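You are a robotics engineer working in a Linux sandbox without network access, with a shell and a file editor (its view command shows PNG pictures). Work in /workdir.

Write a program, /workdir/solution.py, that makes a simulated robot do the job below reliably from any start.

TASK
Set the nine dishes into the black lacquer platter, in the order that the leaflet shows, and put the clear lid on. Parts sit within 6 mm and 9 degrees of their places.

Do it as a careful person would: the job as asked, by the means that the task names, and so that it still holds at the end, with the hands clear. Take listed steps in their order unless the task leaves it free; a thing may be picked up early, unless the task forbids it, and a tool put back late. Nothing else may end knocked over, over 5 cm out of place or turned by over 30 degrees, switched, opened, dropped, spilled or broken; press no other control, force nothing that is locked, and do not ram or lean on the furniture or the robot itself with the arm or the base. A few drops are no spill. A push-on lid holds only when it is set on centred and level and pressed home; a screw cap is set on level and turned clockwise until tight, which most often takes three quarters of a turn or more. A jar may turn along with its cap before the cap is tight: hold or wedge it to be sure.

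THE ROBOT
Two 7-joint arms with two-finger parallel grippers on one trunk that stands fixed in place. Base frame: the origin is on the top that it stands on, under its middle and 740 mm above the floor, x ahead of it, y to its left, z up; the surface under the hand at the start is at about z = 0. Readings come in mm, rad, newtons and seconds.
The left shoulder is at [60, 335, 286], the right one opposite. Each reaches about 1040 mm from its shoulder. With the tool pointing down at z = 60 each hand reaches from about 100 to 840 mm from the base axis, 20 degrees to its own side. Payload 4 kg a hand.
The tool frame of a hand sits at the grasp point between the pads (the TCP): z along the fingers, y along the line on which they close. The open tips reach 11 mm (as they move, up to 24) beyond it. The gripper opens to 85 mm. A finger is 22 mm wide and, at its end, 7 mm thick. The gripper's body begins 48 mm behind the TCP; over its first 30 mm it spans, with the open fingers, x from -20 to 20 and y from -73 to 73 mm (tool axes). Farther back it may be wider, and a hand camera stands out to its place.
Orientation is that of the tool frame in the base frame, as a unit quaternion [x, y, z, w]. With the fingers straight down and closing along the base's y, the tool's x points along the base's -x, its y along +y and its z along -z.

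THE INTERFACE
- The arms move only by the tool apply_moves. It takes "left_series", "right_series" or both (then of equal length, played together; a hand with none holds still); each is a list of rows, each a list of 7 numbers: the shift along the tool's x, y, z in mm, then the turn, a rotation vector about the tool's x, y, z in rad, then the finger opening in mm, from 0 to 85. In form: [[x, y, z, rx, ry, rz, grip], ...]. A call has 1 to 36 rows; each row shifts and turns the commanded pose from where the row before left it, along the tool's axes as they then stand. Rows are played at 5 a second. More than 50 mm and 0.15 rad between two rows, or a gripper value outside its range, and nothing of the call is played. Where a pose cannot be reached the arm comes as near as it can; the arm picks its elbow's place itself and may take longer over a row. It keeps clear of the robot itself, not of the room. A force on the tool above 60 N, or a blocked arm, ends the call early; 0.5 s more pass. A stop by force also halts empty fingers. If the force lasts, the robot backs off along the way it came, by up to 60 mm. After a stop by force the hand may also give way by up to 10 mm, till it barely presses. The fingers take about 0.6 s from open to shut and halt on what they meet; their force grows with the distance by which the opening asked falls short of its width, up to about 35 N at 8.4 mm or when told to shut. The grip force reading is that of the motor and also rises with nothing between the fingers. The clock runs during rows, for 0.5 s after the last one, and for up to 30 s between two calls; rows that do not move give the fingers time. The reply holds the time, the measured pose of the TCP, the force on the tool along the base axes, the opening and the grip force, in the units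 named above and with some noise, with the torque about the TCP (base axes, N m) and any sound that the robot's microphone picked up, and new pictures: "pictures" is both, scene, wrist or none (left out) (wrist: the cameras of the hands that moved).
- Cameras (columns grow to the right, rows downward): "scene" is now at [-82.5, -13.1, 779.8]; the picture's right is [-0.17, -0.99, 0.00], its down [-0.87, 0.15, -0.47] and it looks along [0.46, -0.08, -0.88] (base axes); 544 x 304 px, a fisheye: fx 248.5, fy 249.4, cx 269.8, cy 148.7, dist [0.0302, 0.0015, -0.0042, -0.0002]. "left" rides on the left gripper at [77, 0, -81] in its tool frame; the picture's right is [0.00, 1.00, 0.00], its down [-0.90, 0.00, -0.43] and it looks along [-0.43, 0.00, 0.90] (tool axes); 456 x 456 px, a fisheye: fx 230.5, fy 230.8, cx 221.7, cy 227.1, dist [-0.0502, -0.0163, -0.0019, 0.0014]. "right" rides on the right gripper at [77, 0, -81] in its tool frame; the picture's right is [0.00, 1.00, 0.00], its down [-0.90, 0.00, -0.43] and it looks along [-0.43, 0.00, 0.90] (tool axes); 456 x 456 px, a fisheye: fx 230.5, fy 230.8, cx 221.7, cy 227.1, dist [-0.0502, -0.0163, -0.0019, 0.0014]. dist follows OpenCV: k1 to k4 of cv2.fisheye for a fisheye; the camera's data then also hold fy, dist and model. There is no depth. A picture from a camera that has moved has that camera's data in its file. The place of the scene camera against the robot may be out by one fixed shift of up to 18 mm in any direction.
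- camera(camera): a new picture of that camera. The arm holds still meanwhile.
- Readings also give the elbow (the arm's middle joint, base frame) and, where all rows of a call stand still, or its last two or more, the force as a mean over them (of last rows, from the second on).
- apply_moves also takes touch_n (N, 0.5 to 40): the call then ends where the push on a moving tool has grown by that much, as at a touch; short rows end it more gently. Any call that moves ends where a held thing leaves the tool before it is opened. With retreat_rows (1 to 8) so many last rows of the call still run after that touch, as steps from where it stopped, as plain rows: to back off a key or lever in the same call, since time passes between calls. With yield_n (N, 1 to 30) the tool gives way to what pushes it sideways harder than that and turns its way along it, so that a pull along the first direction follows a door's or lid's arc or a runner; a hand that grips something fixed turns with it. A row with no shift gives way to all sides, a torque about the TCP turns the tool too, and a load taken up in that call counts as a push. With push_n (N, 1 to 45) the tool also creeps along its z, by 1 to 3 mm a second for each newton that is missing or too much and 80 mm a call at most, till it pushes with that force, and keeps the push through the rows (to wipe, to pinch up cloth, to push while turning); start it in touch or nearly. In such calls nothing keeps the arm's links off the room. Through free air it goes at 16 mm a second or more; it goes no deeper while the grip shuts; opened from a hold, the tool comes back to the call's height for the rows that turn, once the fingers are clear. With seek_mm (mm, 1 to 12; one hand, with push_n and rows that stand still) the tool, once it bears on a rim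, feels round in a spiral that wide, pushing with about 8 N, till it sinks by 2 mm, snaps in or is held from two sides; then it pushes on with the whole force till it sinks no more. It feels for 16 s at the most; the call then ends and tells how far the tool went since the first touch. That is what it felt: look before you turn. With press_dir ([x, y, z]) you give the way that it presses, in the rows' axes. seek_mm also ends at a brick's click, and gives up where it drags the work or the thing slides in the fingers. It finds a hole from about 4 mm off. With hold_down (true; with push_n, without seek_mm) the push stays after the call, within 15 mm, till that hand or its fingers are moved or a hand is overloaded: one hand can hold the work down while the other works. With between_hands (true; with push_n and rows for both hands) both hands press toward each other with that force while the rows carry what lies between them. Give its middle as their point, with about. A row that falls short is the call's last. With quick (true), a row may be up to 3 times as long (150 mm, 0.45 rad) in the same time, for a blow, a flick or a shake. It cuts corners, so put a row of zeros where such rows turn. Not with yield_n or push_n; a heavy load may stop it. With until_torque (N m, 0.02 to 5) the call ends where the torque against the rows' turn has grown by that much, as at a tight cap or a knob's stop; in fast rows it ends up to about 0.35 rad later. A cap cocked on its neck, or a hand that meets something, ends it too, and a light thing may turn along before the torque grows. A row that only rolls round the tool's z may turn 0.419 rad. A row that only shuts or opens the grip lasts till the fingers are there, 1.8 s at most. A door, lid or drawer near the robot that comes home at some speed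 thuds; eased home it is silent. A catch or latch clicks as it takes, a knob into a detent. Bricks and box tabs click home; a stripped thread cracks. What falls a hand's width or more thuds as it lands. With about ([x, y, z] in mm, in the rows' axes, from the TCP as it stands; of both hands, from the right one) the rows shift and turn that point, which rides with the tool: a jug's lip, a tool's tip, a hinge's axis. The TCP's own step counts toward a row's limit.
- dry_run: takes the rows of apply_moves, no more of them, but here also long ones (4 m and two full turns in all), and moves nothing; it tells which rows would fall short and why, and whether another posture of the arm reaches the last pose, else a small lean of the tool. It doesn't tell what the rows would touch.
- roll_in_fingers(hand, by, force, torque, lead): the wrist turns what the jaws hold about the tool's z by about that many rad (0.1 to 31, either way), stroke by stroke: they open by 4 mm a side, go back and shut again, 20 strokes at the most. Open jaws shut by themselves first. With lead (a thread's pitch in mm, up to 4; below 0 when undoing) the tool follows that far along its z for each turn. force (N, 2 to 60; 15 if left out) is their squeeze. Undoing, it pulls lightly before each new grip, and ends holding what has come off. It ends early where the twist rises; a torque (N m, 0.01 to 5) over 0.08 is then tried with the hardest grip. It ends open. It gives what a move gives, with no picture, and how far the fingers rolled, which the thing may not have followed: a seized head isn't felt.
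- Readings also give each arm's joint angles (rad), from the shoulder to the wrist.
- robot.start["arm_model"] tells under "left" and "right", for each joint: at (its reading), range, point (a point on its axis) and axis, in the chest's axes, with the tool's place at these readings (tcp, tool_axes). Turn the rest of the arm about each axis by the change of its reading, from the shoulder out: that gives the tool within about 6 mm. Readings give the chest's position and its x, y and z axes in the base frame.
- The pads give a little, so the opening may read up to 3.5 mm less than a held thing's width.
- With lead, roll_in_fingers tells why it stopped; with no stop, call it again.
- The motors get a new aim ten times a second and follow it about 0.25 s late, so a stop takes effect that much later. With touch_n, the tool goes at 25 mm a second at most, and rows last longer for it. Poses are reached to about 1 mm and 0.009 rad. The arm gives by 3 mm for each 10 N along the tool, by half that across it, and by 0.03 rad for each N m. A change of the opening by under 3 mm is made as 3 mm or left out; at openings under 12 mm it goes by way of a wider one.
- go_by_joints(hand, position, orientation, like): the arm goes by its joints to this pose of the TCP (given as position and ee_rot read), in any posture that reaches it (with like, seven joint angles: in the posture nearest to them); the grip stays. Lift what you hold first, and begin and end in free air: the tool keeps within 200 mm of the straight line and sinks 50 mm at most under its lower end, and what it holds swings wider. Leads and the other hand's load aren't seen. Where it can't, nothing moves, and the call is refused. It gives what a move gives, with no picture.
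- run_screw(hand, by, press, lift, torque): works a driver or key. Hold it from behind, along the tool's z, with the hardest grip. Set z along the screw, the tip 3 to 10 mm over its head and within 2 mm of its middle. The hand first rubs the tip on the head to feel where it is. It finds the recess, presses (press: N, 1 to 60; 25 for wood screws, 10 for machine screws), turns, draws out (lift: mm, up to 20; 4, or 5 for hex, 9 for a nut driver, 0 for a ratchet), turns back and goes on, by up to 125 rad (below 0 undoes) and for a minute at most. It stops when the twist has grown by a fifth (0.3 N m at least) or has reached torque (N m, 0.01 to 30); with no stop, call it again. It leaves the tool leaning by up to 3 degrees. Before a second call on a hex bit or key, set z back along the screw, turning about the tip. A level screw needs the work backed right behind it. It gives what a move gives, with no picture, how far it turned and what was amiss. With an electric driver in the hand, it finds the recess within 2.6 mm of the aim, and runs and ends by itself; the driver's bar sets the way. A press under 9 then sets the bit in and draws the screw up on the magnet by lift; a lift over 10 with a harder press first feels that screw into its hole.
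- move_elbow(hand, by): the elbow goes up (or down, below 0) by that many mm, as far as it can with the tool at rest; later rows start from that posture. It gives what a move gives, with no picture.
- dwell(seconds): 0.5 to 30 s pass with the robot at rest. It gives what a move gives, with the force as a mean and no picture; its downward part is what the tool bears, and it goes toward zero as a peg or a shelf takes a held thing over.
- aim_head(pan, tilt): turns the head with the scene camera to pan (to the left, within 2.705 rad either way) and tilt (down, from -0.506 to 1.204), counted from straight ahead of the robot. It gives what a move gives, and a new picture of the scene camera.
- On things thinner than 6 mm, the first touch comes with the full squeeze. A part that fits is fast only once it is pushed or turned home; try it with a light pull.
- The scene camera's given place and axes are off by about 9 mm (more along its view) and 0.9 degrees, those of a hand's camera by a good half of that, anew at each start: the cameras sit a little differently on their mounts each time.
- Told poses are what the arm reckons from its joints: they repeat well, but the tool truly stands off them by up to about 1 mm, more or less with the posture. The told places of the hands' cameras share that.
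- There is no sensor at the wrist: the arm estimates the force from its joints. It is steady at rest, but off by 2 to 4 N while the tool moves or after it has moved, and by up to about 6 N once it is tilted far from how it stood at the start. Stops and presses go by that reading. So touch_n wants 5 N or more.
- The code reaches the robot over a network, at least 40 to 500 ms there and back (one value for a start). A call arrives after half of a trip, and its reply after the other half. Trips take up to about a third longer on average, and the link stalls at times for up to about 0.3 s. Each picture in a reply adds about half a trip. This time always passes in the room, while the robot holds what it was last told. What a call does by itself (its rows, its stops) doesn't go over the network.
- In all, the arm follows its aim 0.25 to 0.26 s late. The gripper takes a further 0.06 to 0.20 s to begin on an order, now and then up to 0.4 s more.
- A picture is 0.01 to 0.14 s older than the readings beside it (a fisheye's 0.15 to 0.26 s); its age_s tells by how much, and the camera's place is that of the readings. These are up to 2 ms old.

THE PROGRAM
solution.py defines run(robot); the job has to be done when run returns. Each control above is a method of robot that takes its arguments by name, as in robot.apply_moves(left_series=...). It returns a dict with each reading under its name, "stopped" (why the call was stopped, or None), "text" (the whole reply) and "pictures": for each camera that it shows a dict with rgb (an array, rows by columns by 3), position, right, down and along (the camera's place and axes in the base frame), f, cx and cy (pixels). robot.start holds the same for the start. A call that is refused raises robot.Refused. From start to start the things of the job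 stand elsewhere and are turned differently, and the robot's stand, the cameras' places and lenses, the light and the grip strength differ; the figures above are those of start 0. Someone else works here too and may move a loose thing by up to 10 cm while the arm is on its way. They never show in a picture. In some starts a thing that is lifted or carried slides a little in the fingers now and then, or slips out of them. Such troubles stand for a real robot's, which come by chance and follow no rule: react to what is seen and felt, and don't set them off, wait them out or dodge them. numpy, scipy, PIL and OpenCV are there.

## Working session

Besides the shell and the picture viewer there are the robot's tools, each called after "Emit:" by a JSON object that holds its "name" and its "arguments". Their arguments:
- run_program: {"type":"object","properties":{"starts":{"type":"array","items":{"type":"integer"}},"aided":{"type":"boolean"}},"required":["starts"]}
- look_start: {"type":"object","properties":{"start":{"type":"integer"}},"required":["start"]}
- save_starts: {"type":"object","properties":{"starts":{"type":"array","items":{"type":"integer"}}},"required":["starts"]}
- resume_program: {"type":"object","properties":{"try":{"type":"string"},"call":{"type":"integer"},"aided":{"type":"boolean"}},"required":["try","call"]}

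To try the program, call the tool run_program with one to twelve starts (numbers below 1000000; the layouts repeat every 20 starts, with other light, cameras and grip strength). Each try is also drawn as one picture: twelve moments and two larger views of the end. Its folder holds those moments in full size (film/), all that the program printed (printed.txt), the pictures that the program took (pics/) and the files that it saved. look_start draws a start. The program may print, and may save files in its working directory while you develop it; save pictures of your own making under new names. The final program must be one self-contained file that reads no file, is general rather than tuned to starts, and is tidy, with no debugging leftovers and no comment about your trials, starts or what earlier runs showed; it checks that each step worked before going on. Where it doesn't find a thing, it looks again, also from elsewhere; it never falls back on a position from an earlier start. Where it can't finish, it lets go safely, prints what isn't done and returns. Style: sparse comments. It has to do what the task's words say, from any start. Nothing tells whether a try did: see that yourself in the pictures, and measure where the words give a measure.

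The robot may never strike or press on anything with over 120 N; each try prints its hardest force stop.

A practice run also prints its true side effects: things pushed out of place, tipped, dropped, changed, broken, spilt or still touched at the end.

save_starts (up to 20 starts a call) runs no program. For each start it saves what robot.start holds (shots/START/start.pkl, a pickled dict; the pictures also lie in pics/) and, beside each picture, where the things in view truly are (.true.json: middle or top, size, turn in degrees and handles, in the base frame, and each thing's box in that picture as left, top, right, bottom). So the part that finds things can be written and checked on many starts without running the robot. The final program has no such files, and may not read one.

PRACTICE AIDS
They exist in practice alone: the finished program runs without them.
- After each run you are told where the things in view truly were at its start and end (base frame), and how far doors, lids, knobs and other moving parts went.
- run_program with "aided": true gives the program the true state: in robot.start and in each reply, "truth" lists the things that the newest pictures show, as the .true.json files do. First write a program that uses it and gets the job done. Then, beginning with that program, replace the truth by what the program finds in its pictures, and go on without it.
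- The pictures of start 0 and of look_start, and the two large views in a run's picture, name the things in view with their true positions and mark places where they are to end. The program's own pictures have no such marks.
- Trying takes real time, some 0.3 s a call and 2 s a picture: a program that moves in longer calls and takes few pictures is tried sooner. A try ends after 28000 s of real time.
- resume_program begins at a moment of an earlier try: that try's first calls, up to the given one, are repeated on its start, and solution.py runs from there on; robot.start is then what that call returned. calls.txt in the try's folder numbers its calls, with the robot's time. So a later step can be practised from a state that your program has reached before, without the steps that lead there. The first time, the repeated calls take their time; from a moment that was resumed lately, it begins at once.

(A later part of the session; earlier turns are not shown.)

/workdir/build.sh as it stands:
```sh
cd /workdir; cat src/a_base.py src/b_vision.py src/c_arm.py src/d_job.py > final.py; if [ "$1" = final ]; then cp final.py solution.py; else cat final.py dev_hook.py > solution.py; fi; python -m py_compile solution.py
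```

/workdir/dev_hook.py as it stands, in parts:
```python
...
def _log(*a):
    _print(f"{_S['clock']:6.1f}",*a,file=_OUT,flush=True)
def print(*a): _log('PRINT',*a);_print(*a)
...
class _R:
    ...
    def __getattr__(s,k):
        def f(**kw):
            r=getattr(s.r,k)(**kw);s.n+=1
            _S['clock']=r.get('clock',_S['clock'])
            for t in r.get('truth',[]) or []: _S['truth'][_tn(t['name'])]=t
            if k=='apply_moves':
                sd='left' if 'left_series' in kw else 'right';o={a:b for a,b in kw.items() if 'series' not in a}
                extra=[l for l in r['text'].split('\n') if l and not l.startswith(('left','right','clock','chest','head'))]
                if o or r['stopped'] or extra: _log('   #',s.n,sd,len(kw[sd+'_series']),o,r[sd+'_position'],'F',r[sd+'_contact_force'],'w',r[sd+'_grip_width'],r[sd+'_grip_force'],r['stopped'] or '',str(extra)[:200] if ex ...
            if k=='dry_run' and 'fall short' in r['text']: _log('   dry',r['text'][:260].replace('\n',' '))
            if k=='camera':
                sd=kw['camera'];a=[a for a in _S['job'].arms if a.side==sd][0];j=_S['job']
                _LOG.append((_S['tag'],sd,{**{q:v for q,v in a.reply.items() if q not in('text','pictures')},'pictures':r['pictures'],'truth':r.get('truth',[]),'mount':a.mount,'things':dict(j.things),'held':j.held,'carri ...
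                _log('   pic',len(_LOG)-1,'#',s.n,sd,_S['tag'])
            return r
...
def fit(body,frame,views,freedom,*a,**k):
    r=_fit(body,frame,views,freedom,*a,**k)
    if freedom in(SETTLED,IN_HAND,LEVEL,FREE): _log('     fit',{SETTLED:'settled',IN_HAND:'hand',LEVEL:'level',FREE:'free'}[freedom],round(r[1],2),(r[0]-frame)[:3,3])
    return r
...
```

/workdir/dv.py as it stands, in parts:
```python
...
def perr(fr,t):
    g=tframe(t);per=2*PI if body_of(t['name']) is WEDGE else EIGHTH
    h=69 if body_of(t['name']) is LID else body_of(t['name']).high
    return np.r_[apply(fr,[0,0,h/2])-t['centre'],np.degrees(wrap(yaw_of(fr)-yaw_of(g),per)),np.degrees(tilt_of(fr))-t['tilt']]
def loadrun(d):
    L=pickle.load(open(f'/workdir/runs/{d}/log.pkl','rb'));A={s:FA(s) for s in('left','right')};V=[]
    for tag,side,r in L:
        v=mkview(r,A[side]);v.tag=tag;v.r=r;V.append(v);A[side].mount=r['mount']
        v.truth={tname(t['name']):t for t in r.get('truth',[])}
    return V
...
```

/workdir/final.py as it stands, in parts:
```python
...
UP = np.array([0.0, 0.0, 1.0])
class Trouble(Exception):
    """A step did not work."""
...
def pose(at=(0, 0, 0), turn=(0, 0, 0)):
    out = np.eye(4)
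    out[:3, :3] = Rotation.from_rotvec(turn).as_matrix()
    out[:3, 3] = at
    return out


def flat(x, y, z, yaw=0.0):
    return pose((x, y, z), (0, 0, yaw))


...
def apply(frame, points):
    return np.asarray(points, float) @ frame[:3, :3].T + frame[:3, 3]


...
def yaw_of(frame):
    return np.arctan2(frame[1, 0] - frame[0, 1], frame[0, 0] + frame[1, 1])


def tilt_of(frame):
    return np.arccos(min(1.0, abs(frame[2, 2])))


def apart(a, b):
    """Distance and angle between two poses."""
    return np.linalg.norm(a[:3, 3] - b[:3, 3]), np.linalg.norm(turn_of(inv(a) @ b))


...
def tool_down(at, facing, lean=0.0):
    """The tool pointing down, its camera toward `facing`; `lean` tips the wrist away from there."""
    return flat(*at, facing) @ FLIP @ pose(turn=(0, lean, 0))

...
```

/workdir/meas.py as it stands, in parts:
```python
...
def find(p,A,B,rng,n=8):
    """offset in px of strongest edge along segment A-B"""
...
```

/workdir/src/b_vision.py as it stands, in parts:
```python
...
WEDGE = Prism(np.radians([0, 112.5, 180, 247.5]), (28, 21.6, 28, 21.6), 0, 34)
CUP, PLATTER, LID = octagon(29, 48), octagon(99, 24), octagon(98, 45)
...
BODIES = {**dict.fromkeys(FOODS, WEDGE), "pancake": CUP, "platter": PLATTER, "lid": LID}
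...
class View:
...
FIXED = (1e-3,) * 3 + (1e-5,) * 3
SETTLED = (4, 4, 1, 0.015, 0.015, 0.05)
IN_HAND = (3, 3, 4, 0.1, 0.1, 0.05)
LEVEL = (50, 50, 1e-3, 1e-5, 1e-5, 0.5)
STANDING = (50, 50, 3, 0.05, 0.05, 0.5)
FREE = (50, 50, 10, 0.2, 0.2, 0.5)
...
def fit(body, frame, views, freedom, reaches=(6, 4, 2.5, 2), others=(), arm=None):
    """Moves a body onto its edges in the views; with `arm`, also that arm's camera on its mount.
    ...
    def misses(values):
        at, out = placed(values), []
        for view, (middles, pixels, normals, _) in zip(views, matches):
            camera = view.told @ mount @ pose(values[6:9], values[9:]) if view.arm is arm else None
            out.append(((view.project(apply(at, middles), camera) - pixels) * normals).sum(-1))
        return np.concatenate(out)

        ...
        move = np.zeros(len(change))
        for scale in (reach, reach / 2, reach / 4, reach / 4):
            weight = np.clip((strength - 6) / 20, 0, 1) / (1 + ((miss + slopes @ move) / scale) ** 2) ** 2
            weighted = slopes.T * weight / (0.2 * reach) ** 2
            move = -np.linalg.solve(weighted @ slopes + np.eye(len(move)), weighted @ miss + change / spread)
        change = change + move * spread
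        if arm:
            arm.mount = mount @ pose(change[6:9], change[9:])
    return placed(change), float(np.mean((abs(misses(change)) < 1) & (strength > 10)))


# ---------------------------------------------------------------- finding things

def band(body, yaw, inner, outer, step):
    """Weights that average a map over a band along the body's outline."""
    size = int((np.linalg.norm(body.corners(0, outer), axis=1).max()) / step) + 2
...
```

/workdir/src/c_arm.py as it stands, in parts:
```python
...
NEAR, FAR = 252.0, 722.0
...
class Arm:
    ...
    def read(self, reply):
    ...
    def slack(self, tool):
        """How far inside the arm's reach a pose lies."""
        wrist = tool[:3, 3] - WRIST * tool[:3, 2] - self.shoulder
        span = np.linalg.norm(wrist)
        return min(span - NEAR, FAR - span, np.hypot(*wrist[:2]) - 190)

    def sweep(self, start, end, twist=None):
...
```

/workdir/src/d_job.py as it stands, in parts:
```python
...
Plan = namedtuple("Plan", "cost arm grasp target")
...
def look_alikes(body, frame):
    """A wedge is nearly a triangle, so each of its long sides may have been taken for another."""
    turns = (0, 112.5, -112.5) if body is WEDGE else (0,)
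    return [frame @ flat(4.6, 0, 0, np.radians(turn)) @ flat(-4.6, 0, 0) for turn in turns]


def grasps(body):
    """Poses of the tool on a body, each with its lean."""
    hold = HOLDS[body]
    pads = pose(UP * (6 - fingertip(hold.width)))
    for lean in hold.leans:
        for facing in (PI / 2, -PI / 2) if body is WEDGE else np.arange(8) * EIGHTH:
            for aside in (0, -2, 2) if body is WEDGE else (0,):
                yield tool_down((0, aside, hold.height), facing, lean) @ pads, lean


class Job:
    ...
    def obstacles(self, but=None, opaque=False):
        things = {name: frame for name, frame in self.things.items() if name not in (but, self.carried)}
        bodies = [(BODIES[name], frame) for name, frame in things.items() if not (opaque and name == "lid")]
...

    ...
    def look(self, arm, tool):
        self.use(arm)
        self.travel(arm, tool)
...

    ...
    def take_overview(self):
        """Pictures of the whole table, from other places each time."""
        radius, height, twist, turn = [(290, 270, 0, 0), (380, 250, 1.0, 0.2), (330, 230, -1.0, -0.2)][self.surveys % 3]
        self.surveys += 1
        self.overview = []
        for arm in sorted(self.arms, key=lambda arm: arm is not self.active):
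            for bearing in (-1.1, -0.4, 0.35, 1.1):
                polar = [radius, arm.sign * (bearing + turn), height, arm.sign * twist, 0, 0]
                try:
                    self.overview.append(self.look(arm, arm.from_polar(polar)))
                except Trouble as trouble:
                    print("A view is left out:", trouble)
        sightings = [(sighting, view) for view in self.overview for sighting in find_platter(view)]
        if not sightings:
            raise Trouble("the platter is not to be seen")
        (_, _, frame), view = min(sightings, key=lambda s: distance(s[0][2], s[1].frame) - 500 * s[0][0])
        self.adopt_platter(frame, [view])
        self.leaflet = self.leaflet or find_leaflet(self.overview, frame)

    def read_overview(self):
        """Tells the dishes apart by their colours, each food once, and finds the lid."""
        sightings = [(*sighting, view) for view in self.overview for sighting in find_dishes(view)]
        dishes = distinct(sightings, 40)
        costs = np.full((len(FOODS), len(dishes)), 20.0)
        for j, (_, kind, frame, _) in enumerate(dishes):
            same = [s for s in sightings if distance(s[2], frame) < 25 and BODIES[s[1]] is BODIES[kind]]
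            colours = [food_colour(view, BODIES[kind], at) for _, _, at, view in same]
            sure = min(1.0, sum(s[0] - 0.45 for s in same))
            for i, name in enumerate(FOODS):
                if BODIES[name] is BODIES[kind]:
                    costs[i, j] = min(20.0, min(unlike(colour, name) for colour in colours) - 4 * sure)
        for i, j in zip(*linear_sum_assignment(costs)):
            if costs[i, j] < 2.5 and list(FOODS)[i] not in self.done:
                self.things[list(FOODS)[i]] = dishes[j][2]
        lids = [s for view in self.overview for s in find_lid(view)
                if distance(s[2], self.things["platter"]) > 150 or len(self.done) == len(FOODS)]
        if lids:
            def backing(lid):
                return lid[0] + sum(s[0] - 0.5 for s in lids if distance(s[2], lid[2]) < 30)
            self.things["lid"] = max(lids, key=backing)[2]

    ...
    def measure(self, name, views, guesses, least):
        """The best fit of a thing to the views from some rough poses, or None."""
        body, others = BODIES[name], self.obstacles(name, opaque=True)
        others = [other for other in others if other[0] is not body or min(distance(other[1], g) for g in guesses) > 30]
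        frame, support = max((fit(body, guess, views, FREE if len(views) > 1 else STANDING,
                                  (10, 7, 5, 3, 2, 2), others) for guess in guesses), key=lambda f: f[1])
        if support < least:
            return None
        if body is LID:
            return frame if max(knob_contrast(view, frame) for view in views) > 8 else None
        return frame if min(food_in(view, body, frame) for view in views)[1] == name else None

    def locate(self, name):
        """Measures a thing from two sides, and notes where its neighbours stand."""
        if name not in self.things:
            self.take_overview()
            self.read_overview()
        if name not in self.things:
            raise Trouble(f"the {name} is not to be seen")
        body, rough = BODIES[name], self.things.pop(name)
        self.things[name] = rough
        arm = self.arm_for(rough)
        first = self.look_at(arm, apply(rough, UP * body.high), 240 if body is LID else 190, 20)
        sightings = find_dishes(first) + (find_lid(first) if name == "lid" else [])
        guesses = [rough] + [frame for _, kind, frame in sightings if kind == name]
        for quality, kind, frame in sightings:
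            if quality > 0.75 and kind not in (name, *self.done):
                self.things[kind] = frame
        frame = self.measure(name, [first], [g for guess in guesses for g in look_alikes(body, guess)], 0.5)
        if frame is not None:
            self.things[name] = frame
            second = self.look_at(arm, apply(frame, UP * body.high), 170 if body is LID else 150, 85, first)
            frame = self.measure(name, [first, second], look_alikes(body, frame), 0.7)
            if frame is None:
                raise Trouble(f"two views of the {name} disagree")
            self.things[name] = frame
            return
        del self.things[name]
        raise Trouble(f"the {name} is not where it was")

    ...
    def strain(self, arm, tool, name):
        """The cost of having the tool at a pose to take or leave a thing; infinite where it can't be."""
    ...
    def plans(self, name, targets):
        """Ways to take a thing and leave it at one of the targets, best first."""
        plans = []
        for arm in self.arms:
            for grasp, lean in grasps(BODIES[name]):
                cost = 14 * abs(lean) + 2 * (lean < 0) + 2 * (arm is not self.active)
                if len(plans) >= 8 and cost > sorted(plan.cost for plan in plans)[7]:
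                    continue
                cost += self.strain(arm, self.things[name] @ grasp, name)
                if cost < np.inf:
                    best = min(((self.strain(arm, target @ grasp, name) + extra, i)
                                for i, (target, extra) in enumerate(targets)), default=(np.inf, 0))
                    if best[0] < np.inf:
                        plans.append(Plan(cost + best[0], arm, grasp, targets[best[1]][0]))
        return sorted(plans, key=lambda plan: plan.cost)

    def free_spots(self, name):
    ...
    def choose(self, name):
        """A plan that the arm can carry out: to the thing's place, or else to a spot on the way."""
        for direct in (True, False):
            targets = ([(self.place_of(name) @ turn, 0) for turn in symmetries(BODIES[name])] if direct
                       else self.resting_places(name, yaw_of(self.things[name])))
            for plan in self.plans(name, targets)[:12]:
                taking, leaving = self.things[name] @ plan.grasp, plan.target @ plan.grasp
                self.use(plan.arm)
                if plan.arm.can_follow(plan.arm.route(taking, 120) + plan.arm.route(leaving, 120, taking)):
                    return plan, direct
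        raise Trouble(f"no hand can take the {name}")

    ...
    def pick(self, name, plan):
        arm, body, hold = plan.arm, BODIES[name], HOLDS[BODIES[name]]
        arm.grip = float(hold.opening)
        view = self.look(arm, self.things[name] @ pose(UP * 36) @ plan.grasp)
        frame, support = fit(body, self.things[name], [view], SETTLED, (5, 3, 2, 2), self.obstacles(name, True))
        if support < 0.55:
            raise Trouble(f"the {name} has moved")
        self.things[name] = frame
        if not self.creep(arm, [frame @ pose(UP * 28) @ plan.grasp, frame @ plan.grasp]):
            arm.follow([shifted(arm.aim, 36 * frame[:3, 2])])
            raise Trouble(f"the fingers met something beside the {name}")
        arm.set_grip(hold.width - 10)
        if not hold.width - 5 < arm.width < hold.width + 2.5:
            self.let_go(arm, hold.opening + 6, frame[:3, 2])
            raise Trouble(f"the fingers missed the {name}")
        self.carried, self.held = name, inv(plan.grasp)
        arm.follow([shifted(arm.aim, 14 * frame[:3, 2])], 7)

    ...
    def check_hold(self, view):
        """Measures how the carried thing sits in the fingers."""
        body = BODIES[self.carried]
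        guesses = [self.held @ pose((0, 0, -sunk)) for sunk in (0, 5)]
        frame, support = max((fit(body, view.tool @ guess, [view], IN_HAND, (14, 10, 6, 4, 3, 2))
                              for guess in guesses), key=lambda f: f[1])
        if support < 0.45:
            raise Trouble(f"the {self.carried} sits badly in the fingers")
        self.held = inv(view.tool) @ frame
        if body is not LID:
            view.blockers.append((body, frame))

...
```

View /workdir/v/b.png

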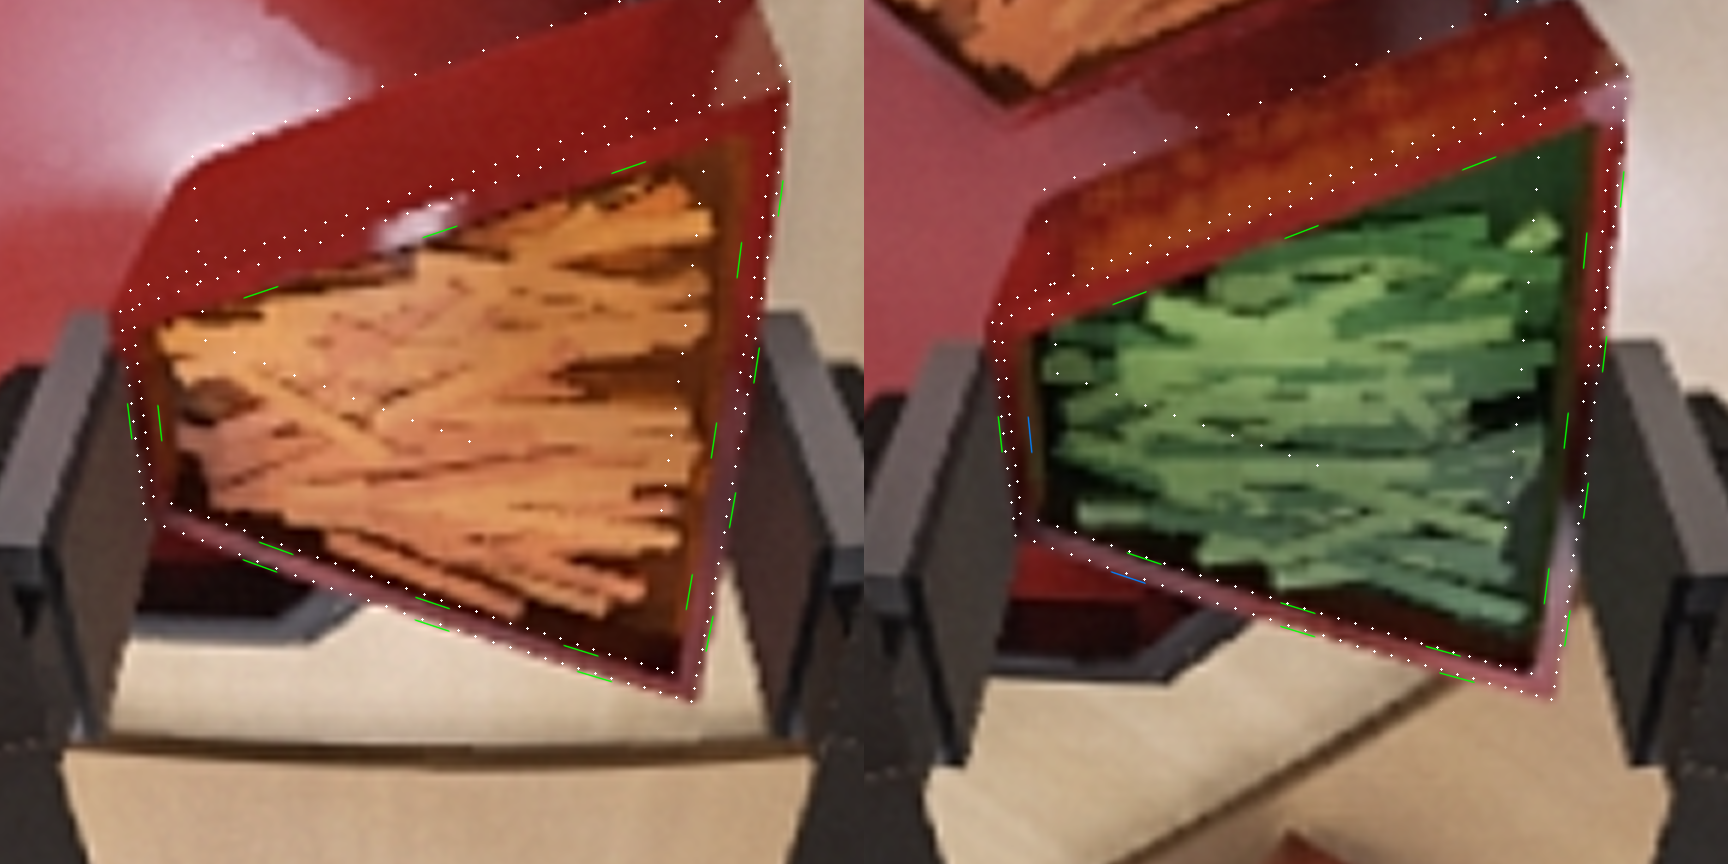

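```bash
cd /workdir; python - <<'E'
def sub(f,*pairs):
    s=open(f).read()
    for a,b in zip(pairs[::2],pairs[1::2]):
        assert a in s,(f,a[:60]);s=s.replace(a,b)
    open(f,'w').write(s)
open('ed.py','w').write('''def sub(f,*pairs):
    s=open(f).read()
    for a,b in zip(pairs[::2],pairs[1::2]):
        assert a in s,(f,a[:70]);s=s.replace(a,b)
    open(f,'w').write(s)
''')
sub('src/b_vision.py',
"float(np.mean((abs(misses(change)) < 1) & (strength > 10)))","float(np.mean((strength > 10) / (1 + (misses(change) / 0.9) ** 4)))",
)
sub('src/c_arm.py',
'''        return min(span - NEAR, FAR - span, np.hypot(*wrist[:2]) - 190)
''','''        across = min(np.hypot(*(point - self.shoulder * (1, -1, 1))[:2]) for point in (tool[:3, 3], wrist + self.shoulder))
        along = np.clip(-self.shoulder[:2] @ wrist[:2] / (wrist[:2] @ wrist[:2]), 0, 1)
        trunk = np.linalg.norm(self.shoulder[:2] + along * wrist[:2])
        return min(span - NEAR, FAR - span, np.hypot(*wrist[:2]) - 190, across - 190, trunk - 120)
''')
sub('src/d_job.py',
'''        radius, height, twist, turn = [(290, 270, 0, 0), (380, 250, 1.0, 0.2), (330, 230, -1.0, -0.2)][self.surveys % 3]
''','''        radius, height, twist, turn = [(330, 280, 1.6, 0), (300, 240, 2.2, 0.2), (340, 230, 1.1, -0.15)][self.surveys % 3]
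''',
'''            for bearing in (-1.1, -0.4, 0.35, 1.1):
                polar = [radius, arm.sign * (bearing + turn), height, arm.sign * twist, 0, 0]
''','''            for bearing, facing in ((-1.0, -1), (-0.25, -1), (0.05, 1), (0.85, 1)):
                polar = [radius, arm.sign * (bearing + turn), height, arm.sign * facing * twist, 0, 0]
''',
'''                if BODIES[name] is BODIES[kind]:
''','''                if BODIES[name] is BODIES[kind] and sure > 0.25:
''',
'''            for plan in self.plans(name, targets)[:12]:
''','''            for plan in self.plans(name, targets)[:30]:
''',
'''        plans = []
        for arm in self.arms:
            for grasp, lean in grasps(BODIES[name]):
                cost = 14 * abs(lean) + 2 * (lean < 0) + 2 * (arm is not self.active)
                if len(plans) >= 8 and cost > sorted(plan.cost for plan in plans)[7]:
                    continue
                cost += self.strain(arm, self.things[name] @ grasp, name)
                if cost < np.inf:
                    best = min(((self.strain(arm, target @ grasp, name) + extra, i)
                                for i, (target, extra) in enumerate(targets)), default=(np.inf, 0))
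                    if best[0] < np.inf:
                        plans.append(Plan(cost + best[0], arm, grasp, targets[best[1]][0]))
        return sorted(plans, key=lambda plan: plan.cost)
''','''        def plan(arm, grasp):
            cost = self.strain(arm, self.things[name] @ grasp, name) + 2 * (arm is not self.active)
            best = Plan(np.inf, arm, grasp, None)
            for target, extra in sorted(targets, key=lambda target: target[1]):
                if cost + extra < best.cost:
                    total = cost + extra + self.strain(arm, target @ grasp, name)
                    best = Plan(total, arm, grasp, target) if total < best.cost else best
            return best

        plans = []
        for arm in self.arms:
            for variants, lean in grasps(BODIES[name]):
                best = min((plan(arm, grasp) for grasp in variants), key=lambda plan: plan.cost)
                plans.append(best._replace(cost=best.cost + 14 * abs(lean) + 2 * (lean < 0)))
        return sorted((plan for plan in plans if plan.cost < np.inf), key=lambda plan: plan.cost)
''',
'''            for aside in (0, -2, 2) if body is WEDGE else (0,):
                yield tool_down((0, aside, hold.height), facing, lean) @ pads, lean
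''','''            yield [tool_down((0, aside, hold.height), facing, lean) @ pads
                   for aside in ((0, -2, 2) if body is WEDGE else (0,))], lean
''',
'''        frame, support = max((fit(body, guess, views, FREE if len(views) > 1 else STANDING,
                                  (10, 7, 5, 3, 2, 2), others) for guess in guesses), key=lambda f: f[1])
''','''        fits = [fit(body, guess, views, STANDING, (10, 7, 5, 3, 2, 2), others) for guess in guesses]
        frame, support = max(fits, key=lambda f: f[1])
        if len(views) > 1:
            frame, support = fit_tilt(body, frame, views, others)
''',
'''        view = self.look(arm, self.things[name] @ pose(UP * 36) @ plan.grasp)
        frame, support = fit(body, self.things[name], [view], SETTLED, (5, 3, 2, 2), self.obstacles(name, True))
        if support < 0.55:
''','''        view = self.look(arm, self.things[name] @ pose(UP * 36) @ plan.grasp)
        others = self.obstacles(name, opaque=True)
        frame, _ = fit_tilt(body, self.things[name], [*self.close_views, view], others)
        frame, support = fit(body, frame, [view], SETTLED, (5, 3, 2, 2), others)
        if support < 0.5:
''',
'''            self.things[name] = frame
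            return
''','''            self.things[name], self.close_views = frame, [first, second]
            return
''',
'''look_alikes(body, frame), 0.7)''','''look_alikes(body, frame), 0.6)''',
'''        body, rough = BODIES[name], self.things.pop(name)
        self.things[name] = rough
''','''        body, rough = BODIES[name], self.things[name]
''',
'''        body = BODIES[self.carried]
        guesses''','''        body = BODIES[self.carried]
        fingers, view.blockers = view.blockers, view.blockers if body is LID else view.blockers[:1]
        guesses''',
'''        if support < 0.45:
            raise Trouble(f"the {self.carried} sits''','''        view.blockers = fingers
        if support < 0.4:
            raise Trouble(f"the {self.carried} sits''',
)
sub('src/b_vision.py','''

# ---------------------------------------------------------------- finding things
''','''

def fit_tilt(body, frame, views, others):
    """Most things stand level; a tilt is believed where it fits the views clearly better."""
    top = apply(frame, UP * body.high)
    upright = flat(*top - UP * body.high, yaw_of(frame))
    level = fit(body, upright, views, UPRIGHT, (6, 4, 3, 2, 2), others)
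    tilted = max((fit(body, guess, views, FREE, (8, 6, 4, 3, 2, 2), others) for guess in (frame, level[0])),
                 key=lambda f: f[1])
    return tilted if tilted[1] > level[1] + 0.08 else level


# ---------------------------------------------------------------- finding things
''',"STANDING = (50","UPRIGHT = (50, 50, 10, 1e-5, 1e-5, 0.5)\nSTANDING = (50",
"SETTLED = (4, 4, 1, 0.015, 0.015, 0.05)","SETTLED = (4, 4, 0.1, 1e-5, 1e-5, 0.05)")
sub('dev_hook.py',"if freedom in(SETTLED,IN_HAND,LEVEL,FREE): _log('     fit',{SETTLED:'settled',IN_HAND:'hand',LEVEL:'level',FREE:'free'}[freedom],round(r[1],2),(r[0]-frame)[:3,3])",
"if freedom in(SETTLED,IN_HAND,LEVEL,FREE,UPRIGHT): _log('     fit',{SETTLED:'settled',IN_HAND:'hand',LEVEL:'level',FREE:'free',UPRIGHT:'upright'}[freedom],round(r[1],2),(r[0]-frame)[:3,3],round(np.degrees(tilt_of(r[0])),1))",
"r['text'][:260].replace('\\n',' ')","kw.keys(),r['text'][r['text'].find('(row'):][:90].replace('\\n',' ')",
"r['stopped'] or '',str(extra)[:200] if extra else '')","(r['stopped'] or '')[:150].replace('the force on the tool changed by as much as was asked','TOUCH').split('; the comm')[0],str(extra)[:200] if extra and not r['stopped'] else '')",
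"_log('   pic',len(_LOG)-1,'#',s.n,sd,_S['tag'])","_log('   pic',len(_LOG)-1,'#',s.n,sd,_S['tag'],a.joints)",
"_ji=Job","""_pl=Arm.play
def _pl2(a,rows,**k):
    t=a.aim
    for row in rows: t=t@pose(row[:3],row[3:6])
    ok=_pl(a,rows,**k)
    if not ok and not a.reply['stopped']: _log('SHORT',a.side,len(rows),np.round(apart(t,a.now),3).tolist(),a.polar(t).round(2).tolist(),a.joints,[l for l in a.reply['text'].split('\\n') if 'short' in l or 'allow' in l])
    return ok
Arm.play=_pl2
_ji=Job""")
E
cat > t9.py <<'E'
from dv import *
V=loadrun('006_start0')
for idx,n in (((26,27,28),'carrot'),((31,32,33),'cucumber')):
    vs=[V[i] for i in idx];f=vs[1].r['things'][n]
    for k in (2,3):
        print(fit(WEDGE,flat(*f[:3,3],yaw_of(f)),vs[:k],UPRIGHT)[1],fit(WEDGE,f,vs[:k],FREE)[1])
        g,s=fit_tilt(WEDGE,f,vs[:k],());print(n,k,s,perr(g,vs[0].truth[n]),[v.eye-f[:3,3] for v in vs])
E
python t9.py; sh build.sh
```

```text
0.807441465250815 0.8820457104782295
carrot 2 0.8045431311978296 [-1.04  0.04  0.33  0.35  0.  ] [array([ -0.21,  36.55, 233.6 ]), array([ 91.88,  23.4 , 193.91]), array([ 69.91, -37.49, 169.67])]
0.766720670685664 0.7582696448078049
carrot 3 0.7673103423946155 [-0.48  0.47  0.96 -0.05  0.  ] [array([ -0.21,  36.55, 233.6 ]), array([ 91.88,  23.4 , 193.91]), array([ 69.91, -37.49, 169.67])]
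0.965804864044602 0.9718888044463996
cucumber 2 0.9659162460679868 [-0.73  1.37  0.86  0.58  0.  ] [array([ 14.9 ,   9.77, 235.25]), array([ 12.31,  85.52, 196.35]), array([ 75.1 ,   8.  , 172.26])]
0.9681197828878538 0.9643557567908436
cucumber 3 0.9682426982824245 [-0.79  1.4   0.85  0.52  0.  ] [array([ 14.9 ,   9.77, 235.25]), array([ 12.31,  85.52, 196.35]), array([ 75.1 ,   8.  , 172.26])]
```

Emit:
{"name": "run_program", "arguments": {"starts": [0,4,17], "aided": true}}

```text
start 0: the program ran to its end; ended at 395 s after 300 calls; force stops 0; side effects: none; picture: runs/007_start0/film.png
truly, at the start (base frame, mm): lacquer platter middle [317.0, -90.0, 12.0], turned 2.0 degrees; carrot dish middle [394.0, 279.0, 25.0], turned 161.0 degrees; cucumber dish middle [278.0, -472.0, 25.0], turned -174.0 degrees; egg white dish middle [56.0, 219.0, 17.0], turned -86.0 degrees; beef dish middle [505.0, 243.0, 25.0], turned 60.0 degrees; pickled radish dish middle [238.0, -276.0, 25.0], turned -89.0 degrees; egg yolk dish middle [146.0, 156.0, 17.0], turned 18.0 degrees; mushroom dish middle [324.0, 401.0, 23.0], turned -174.0 degrees; red cabbage dish middle [451.0, 376.0, 25.0], turned 176.0 degrees; pancake dish middle [239.0, -369.0, 32.0], turned -89.0 degrees; platter lid middle [462.0, -432.0, 41.0], turned -172.0 degrees; first platter board middle [360.0, 255.0, 4.0], turned -90.0 degrees; platter leaflet middle [635.0, -40.0, 133.0], turned -90.0 degrees; second platter board middle [347.0, -368.0, 4.0], turned -89.0 degrees
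truly, at the end (base frame, mm): lacquer platter middle [319.0, -90.0, 12.0], turned 3.0 degrees; carrot dish middle [378.0, -86.0, 25.0], turned -87.0 degrees; cucumber dish middle [364.0, -129.0, 25.0], turned -132.0 degrees; egg white dish middle [56.0, 219.0, 17.0], turned -86.0 degrees; beef dish middle [505.0, 243.0, 25.0], turned 60.0 degrees; pickled radish dish middle [238.0, -276.0, 25.0], turned -89.0 degrees; egg yolk dish middle [146.0, 156.0, 17.0], turned 18.0 degrees; mushroom dish middle [324.0, 401.0, 23.0], turned -174.0 degrees; red cabbage dish middle [451.0, 376.0, 25.0], turned 176.0 degrees; pancake dish middle [239.0, -369.0, 32.0], turned -89.0 degrees; platter lid middle [462.0, -432.0, 41.0], turned -172.0 degrees; second platter board middle [347.0, -368.0, 4.0], turned -89.0 degrees
A view is left out: the right hand did not get through (out of reach)
Trying again: no hand can take the egg white
Trying again: no hand can take the egg white
Trying again: no hand can take the egg white
Trying again: no hand can take the egg white
Trying again: no hand can take the egg white
Trying again: no hand can take the egg white
Trying again: no hand can take the egg white
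Trying again: no hand can take the egg white
Trying again: no hand can take the egg white
Trying again: no hand can take the egg white
Trying again: no hand can take the egg white
Trying again: no hand can take the egg white
Stopped: the egg white could not be set in its place
Not done: egg white, beef, pickled radish, egg yolk, mushroom, red cabbage, pancake, lid
clock 394.6 pics 51

start 4: the program ran to its end; ended at 692 s after 320 calls; force stops 0; side effects: none; picture: runs/007_start4/film.png
truly, at the start (base frame, mm): lacquer platter middle [274.0, 45.0, 12.0], turned 174.0 degrees; carrot dish middle [331.0, 226.0, 25.0], turned -93.0 degrees; cucumber dish middle [195.0, -390.0, 23.0], turned -169.0 degrees; egg white dish middle [213.0, 374.0, 25.0], turned 144.0 degrees; beef dish middle [457.0, 235.0, 25.0], turned -18.0 degrees; pickled radish dish middle [261.0, -172.0, 25.0], turned 165.0 degrees; egg yolk dish middle [221.0, 241.0, 25.0], turned -15.0 degrees; mushroom dish middle [461.0, 445.0, 25.0], turned -143.0 degrees; red cabbage dish middle [352.0, 362.0, 25.0], turned 130.0 degrees; pancake dish middle [239.0, -248.0, 32.0], turned -98.0 degrees; platter lid middle [436.0, -360.0, 41.0], turned -129.0 degrees; second platter board middle [346.0, -264.0, 4.0], turned -98.0 degrees; platter leaflet middle [635.0, 88.0, 133.0], turned -90.0 degrees; first platter board middle [352.0, 338.0, 4.0], turned -89.0 degrees
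truly, at the end (base frame, mm): lacquer platter middle [274.0, 45.0, 12.0], turned 174.0 degrees; carrot dish middle [333.0, 38.0, 25.0], turned -96.0 degrees; cucumber dish middle [311.0, -1.0, 25.0], turned -141.0 degrees; egg white dish middle [268.0, -13.0, 25.0], turned 174.0 degrees; beef dish middle [229.0, 7.0, 25.0], turned 129.0 degrees; pickled radish dish middle [216.0, 50.0, 25.0], turned 84.0 degrees; egg yolk dish middle [236.0, 89.0, 25.0], turned 40.0 degrees; mushroom dish middle [279.0, 103.0, 25.0], turned -6.0 degrees; red cabbage dish middle [321.0, 81.0, 25.0], turned -51.0 degrees; pancake dish middle [275.0, 44.0, 32.0], turned -53.0 degrees; platter lid middle [274.0, 46.0, 52.0], turned -96.0 degrees; first platter board middle [352.0, 338.0, 4.0], turned -89.0 degrees
Trying again: the right hand did not get through (out of reach)
Trying again: the left hand did not get through (out of reach)
The platter is filled and its lid is on.
clock 691.7 pics 68

start 17: the program ran to its end; ended at 620 s after 262 calls; force stops 0; side effects: none; picture: runs/007_start17/film.png
truly, at the start (base frame, mm): lacquer platter middle [287.0, 260.0, 12.0], turned 39.0 degrees; carrot dish middle [360.0, 495.0, 25.0], turned -90.0 degrees; cucumber dish middle [150.0, -186.0, 17.0], turned 70.0 degrees; egg white dish middle [85.0, 542.0, 17.0], turned 20.0 degrees; beef dish middle [469.0, 474.0, 25.0], turned -132.0 degrees; pickled radish dish middle [257.0, 41.0, 25.0], turned -90.0 degrees; egg yolk dish middle [258.0, 459.0, 25.0], turned -109.0 degrees; mushroom dish middle [513.0, 606.0, 23.0], turned 106.0 degrees; red cabbage dish middle [327.0, 668.0, 25.0], turned 21.0 degrees; pancake dish middle [116.0, 53.0, 24.0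], turned -9.0 degrees; platter lid middle [407.0, -52.0, 43.0], turned -90.0 degrees; second platter board middle [364.0, -52.0, 4.0], turned -90.0 degrees; first platter board middle [360.0, 555.0, 4.0], turned -90.0 degrees; platter leaflet middle [628.0, 254.0, 133.0], turned -89.0 degrees
truly, at the end (base frame, mm): lacquer platter middle [288.0, 261.0, 12.0], turned 39.0 degrees; carrot dish middle [346.0, 256.0, 25.0], turned -95.0 degrees; cucumber dish middle [326.0, 217.0, 25.0], turned -140.0 degrees; egg white dish middle [284.0, 203.0, 25.0], turned 175.0 degrees; beef dish middle [64.0, -75.0, 17.0], turned 130.0 degrees; pickled radish dish middle [257.0, 41.0, 25.0], turned -90.0 degrees; egg yolk dish middle [258.0, 459.0, 25.0], turned -110.0 degrees; mushroom dish middle [513.0, 606.0, 23.0], turned 106.0 degrees; red cabbage dish middle [327.0, 668.0, 25.0], turned 21.0 degrees; pancake dish middle [116.0, 53.0, 24.0], turned -9.0 degrees; platter lid middle [407.0, -52.0, 43.0], turned -90.0 degrees; first platter board middle [360.0, 555.0, 4.0], turned -90.0 degrees
Trying again: the beef can't be set in as it is held
Trying again: the beef has moved
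Trying again: no hand can take the beef
Trying again: no hand can take the beef
Trying again: no hand can take the beef
Trying again: no hand can take the beef
Trying again: no hand can take the beef
Trying again: no hand can take the beef
Trying again: no hand can take the beef
Trying again: no hand can take the beef
Trying again: no hand can take the beef
Trying again: no hand can take the beef
Stopped: the beef could not be set in its place
Not done: beef, pickled radish, egg yolk, mushroom, red cabbage, pancake, lid
clock 620.4 pics 73
```

```bash
cd /workdir && ls && wc -l src/*.py dev_hook.py && cat src/a_base.py
```

```text
__pycache__
ba.py
build.sh
colours.pkl
dev_collect.py
dev_hook.py
dv.py
ed.py
final.py
m1.py
m2.py
m3.py
m4.py
meas.py
pics
reach.py
runs
sheet.py
shots
solution.py
src
start0
t1.py
t2.py
t3.py
t4.py
t5.py
t6.py
t7.py
t8.py
t9.py
util.py
v
v1.npy
z1.py
z2.py
   82 src/a_base.py
  421 src/b_vision.py
  123 src/c_arm.py
  547 src/d_job.py
   81 dev_hook.py
 1254 total
"""Fills the nine dish platter as its leaflet shows and puts the lid on.

Lengths are in mm, angles in rad, poses are 4 x 4 matrices in the base frame.
"""
from collections import namedtuple
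from functools import lru_cache

import cv2
import numpy as np
from scipy.ndimage import gaussian_filter1d, maximum_filter
from scipy.optimize import linear_sum_assignment
from scipy.spatial.transform import Rotation

PI = np.pi
EIGHTH = PI / 4
UP = np.array([0.0, 0.0, 1.0])


class Trouble(Exception):
    """A step did not work."""


# ---------------------------------------------------------------- poses

def unit(v):
    return v / (np.linalg.norm(v, axis=-1, keepdims=True) + 1e-12)


def wrap(angle, period=2 * PI):
    return (angle + period / 2) % period - period / 2


def pose(at=(0, 0, 0), turn=(0, 0, 0)):
    out = np.eye(4)
    out[:3, :3] = Rotation.from_rotvec(turn).as_matrix()
    out[:3, 3] = at
    return out


def flat(x, y, z, yaw=0.0):
    return pose((x, y, z), (0, 0, yaw))


def inv(frame):
    return np.linalg.inv(frame)


def apply(frame, points):
    return np.asarray(points, float) @ frame[:3, :3].T + frame[:3, 3]


def shifted(frame, by):
    return pose(by) @ frame


def turn_of(frame):
    return Rotation.from_matrix(frame[:3, :3]).as_rotvec()


def yaw_of(frame):
    return np.arctan2(frame[1, 0] - frame[0, 1], frame[0, 0] + frame[1, 1])


def tilt_of(frame):
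    return np.arccos(min(1.0, abs(frame[2, 2])))


def apart(a, b):
    """Distance and angle between two poses."""
    return np.linalg.norm(a[:3, 3] - b[:3, 3]), np.linalg.norm(turn_of(inv(a) @ b))


def heading(angle):
    return np.array([np.cos(angle), np.sin(angle), 0.0])


FLIP = np.diag([1.0, -1.0, -1.0, 1.0])


def tool_down(at, facing, lean=0.0):
    """The tool pointing down, its camera toward `facing`; `lean` tips the wrist away from there."""
    return flat(*at, facing) @ FLIP @ pose(turn=(0, lean, 0))
```

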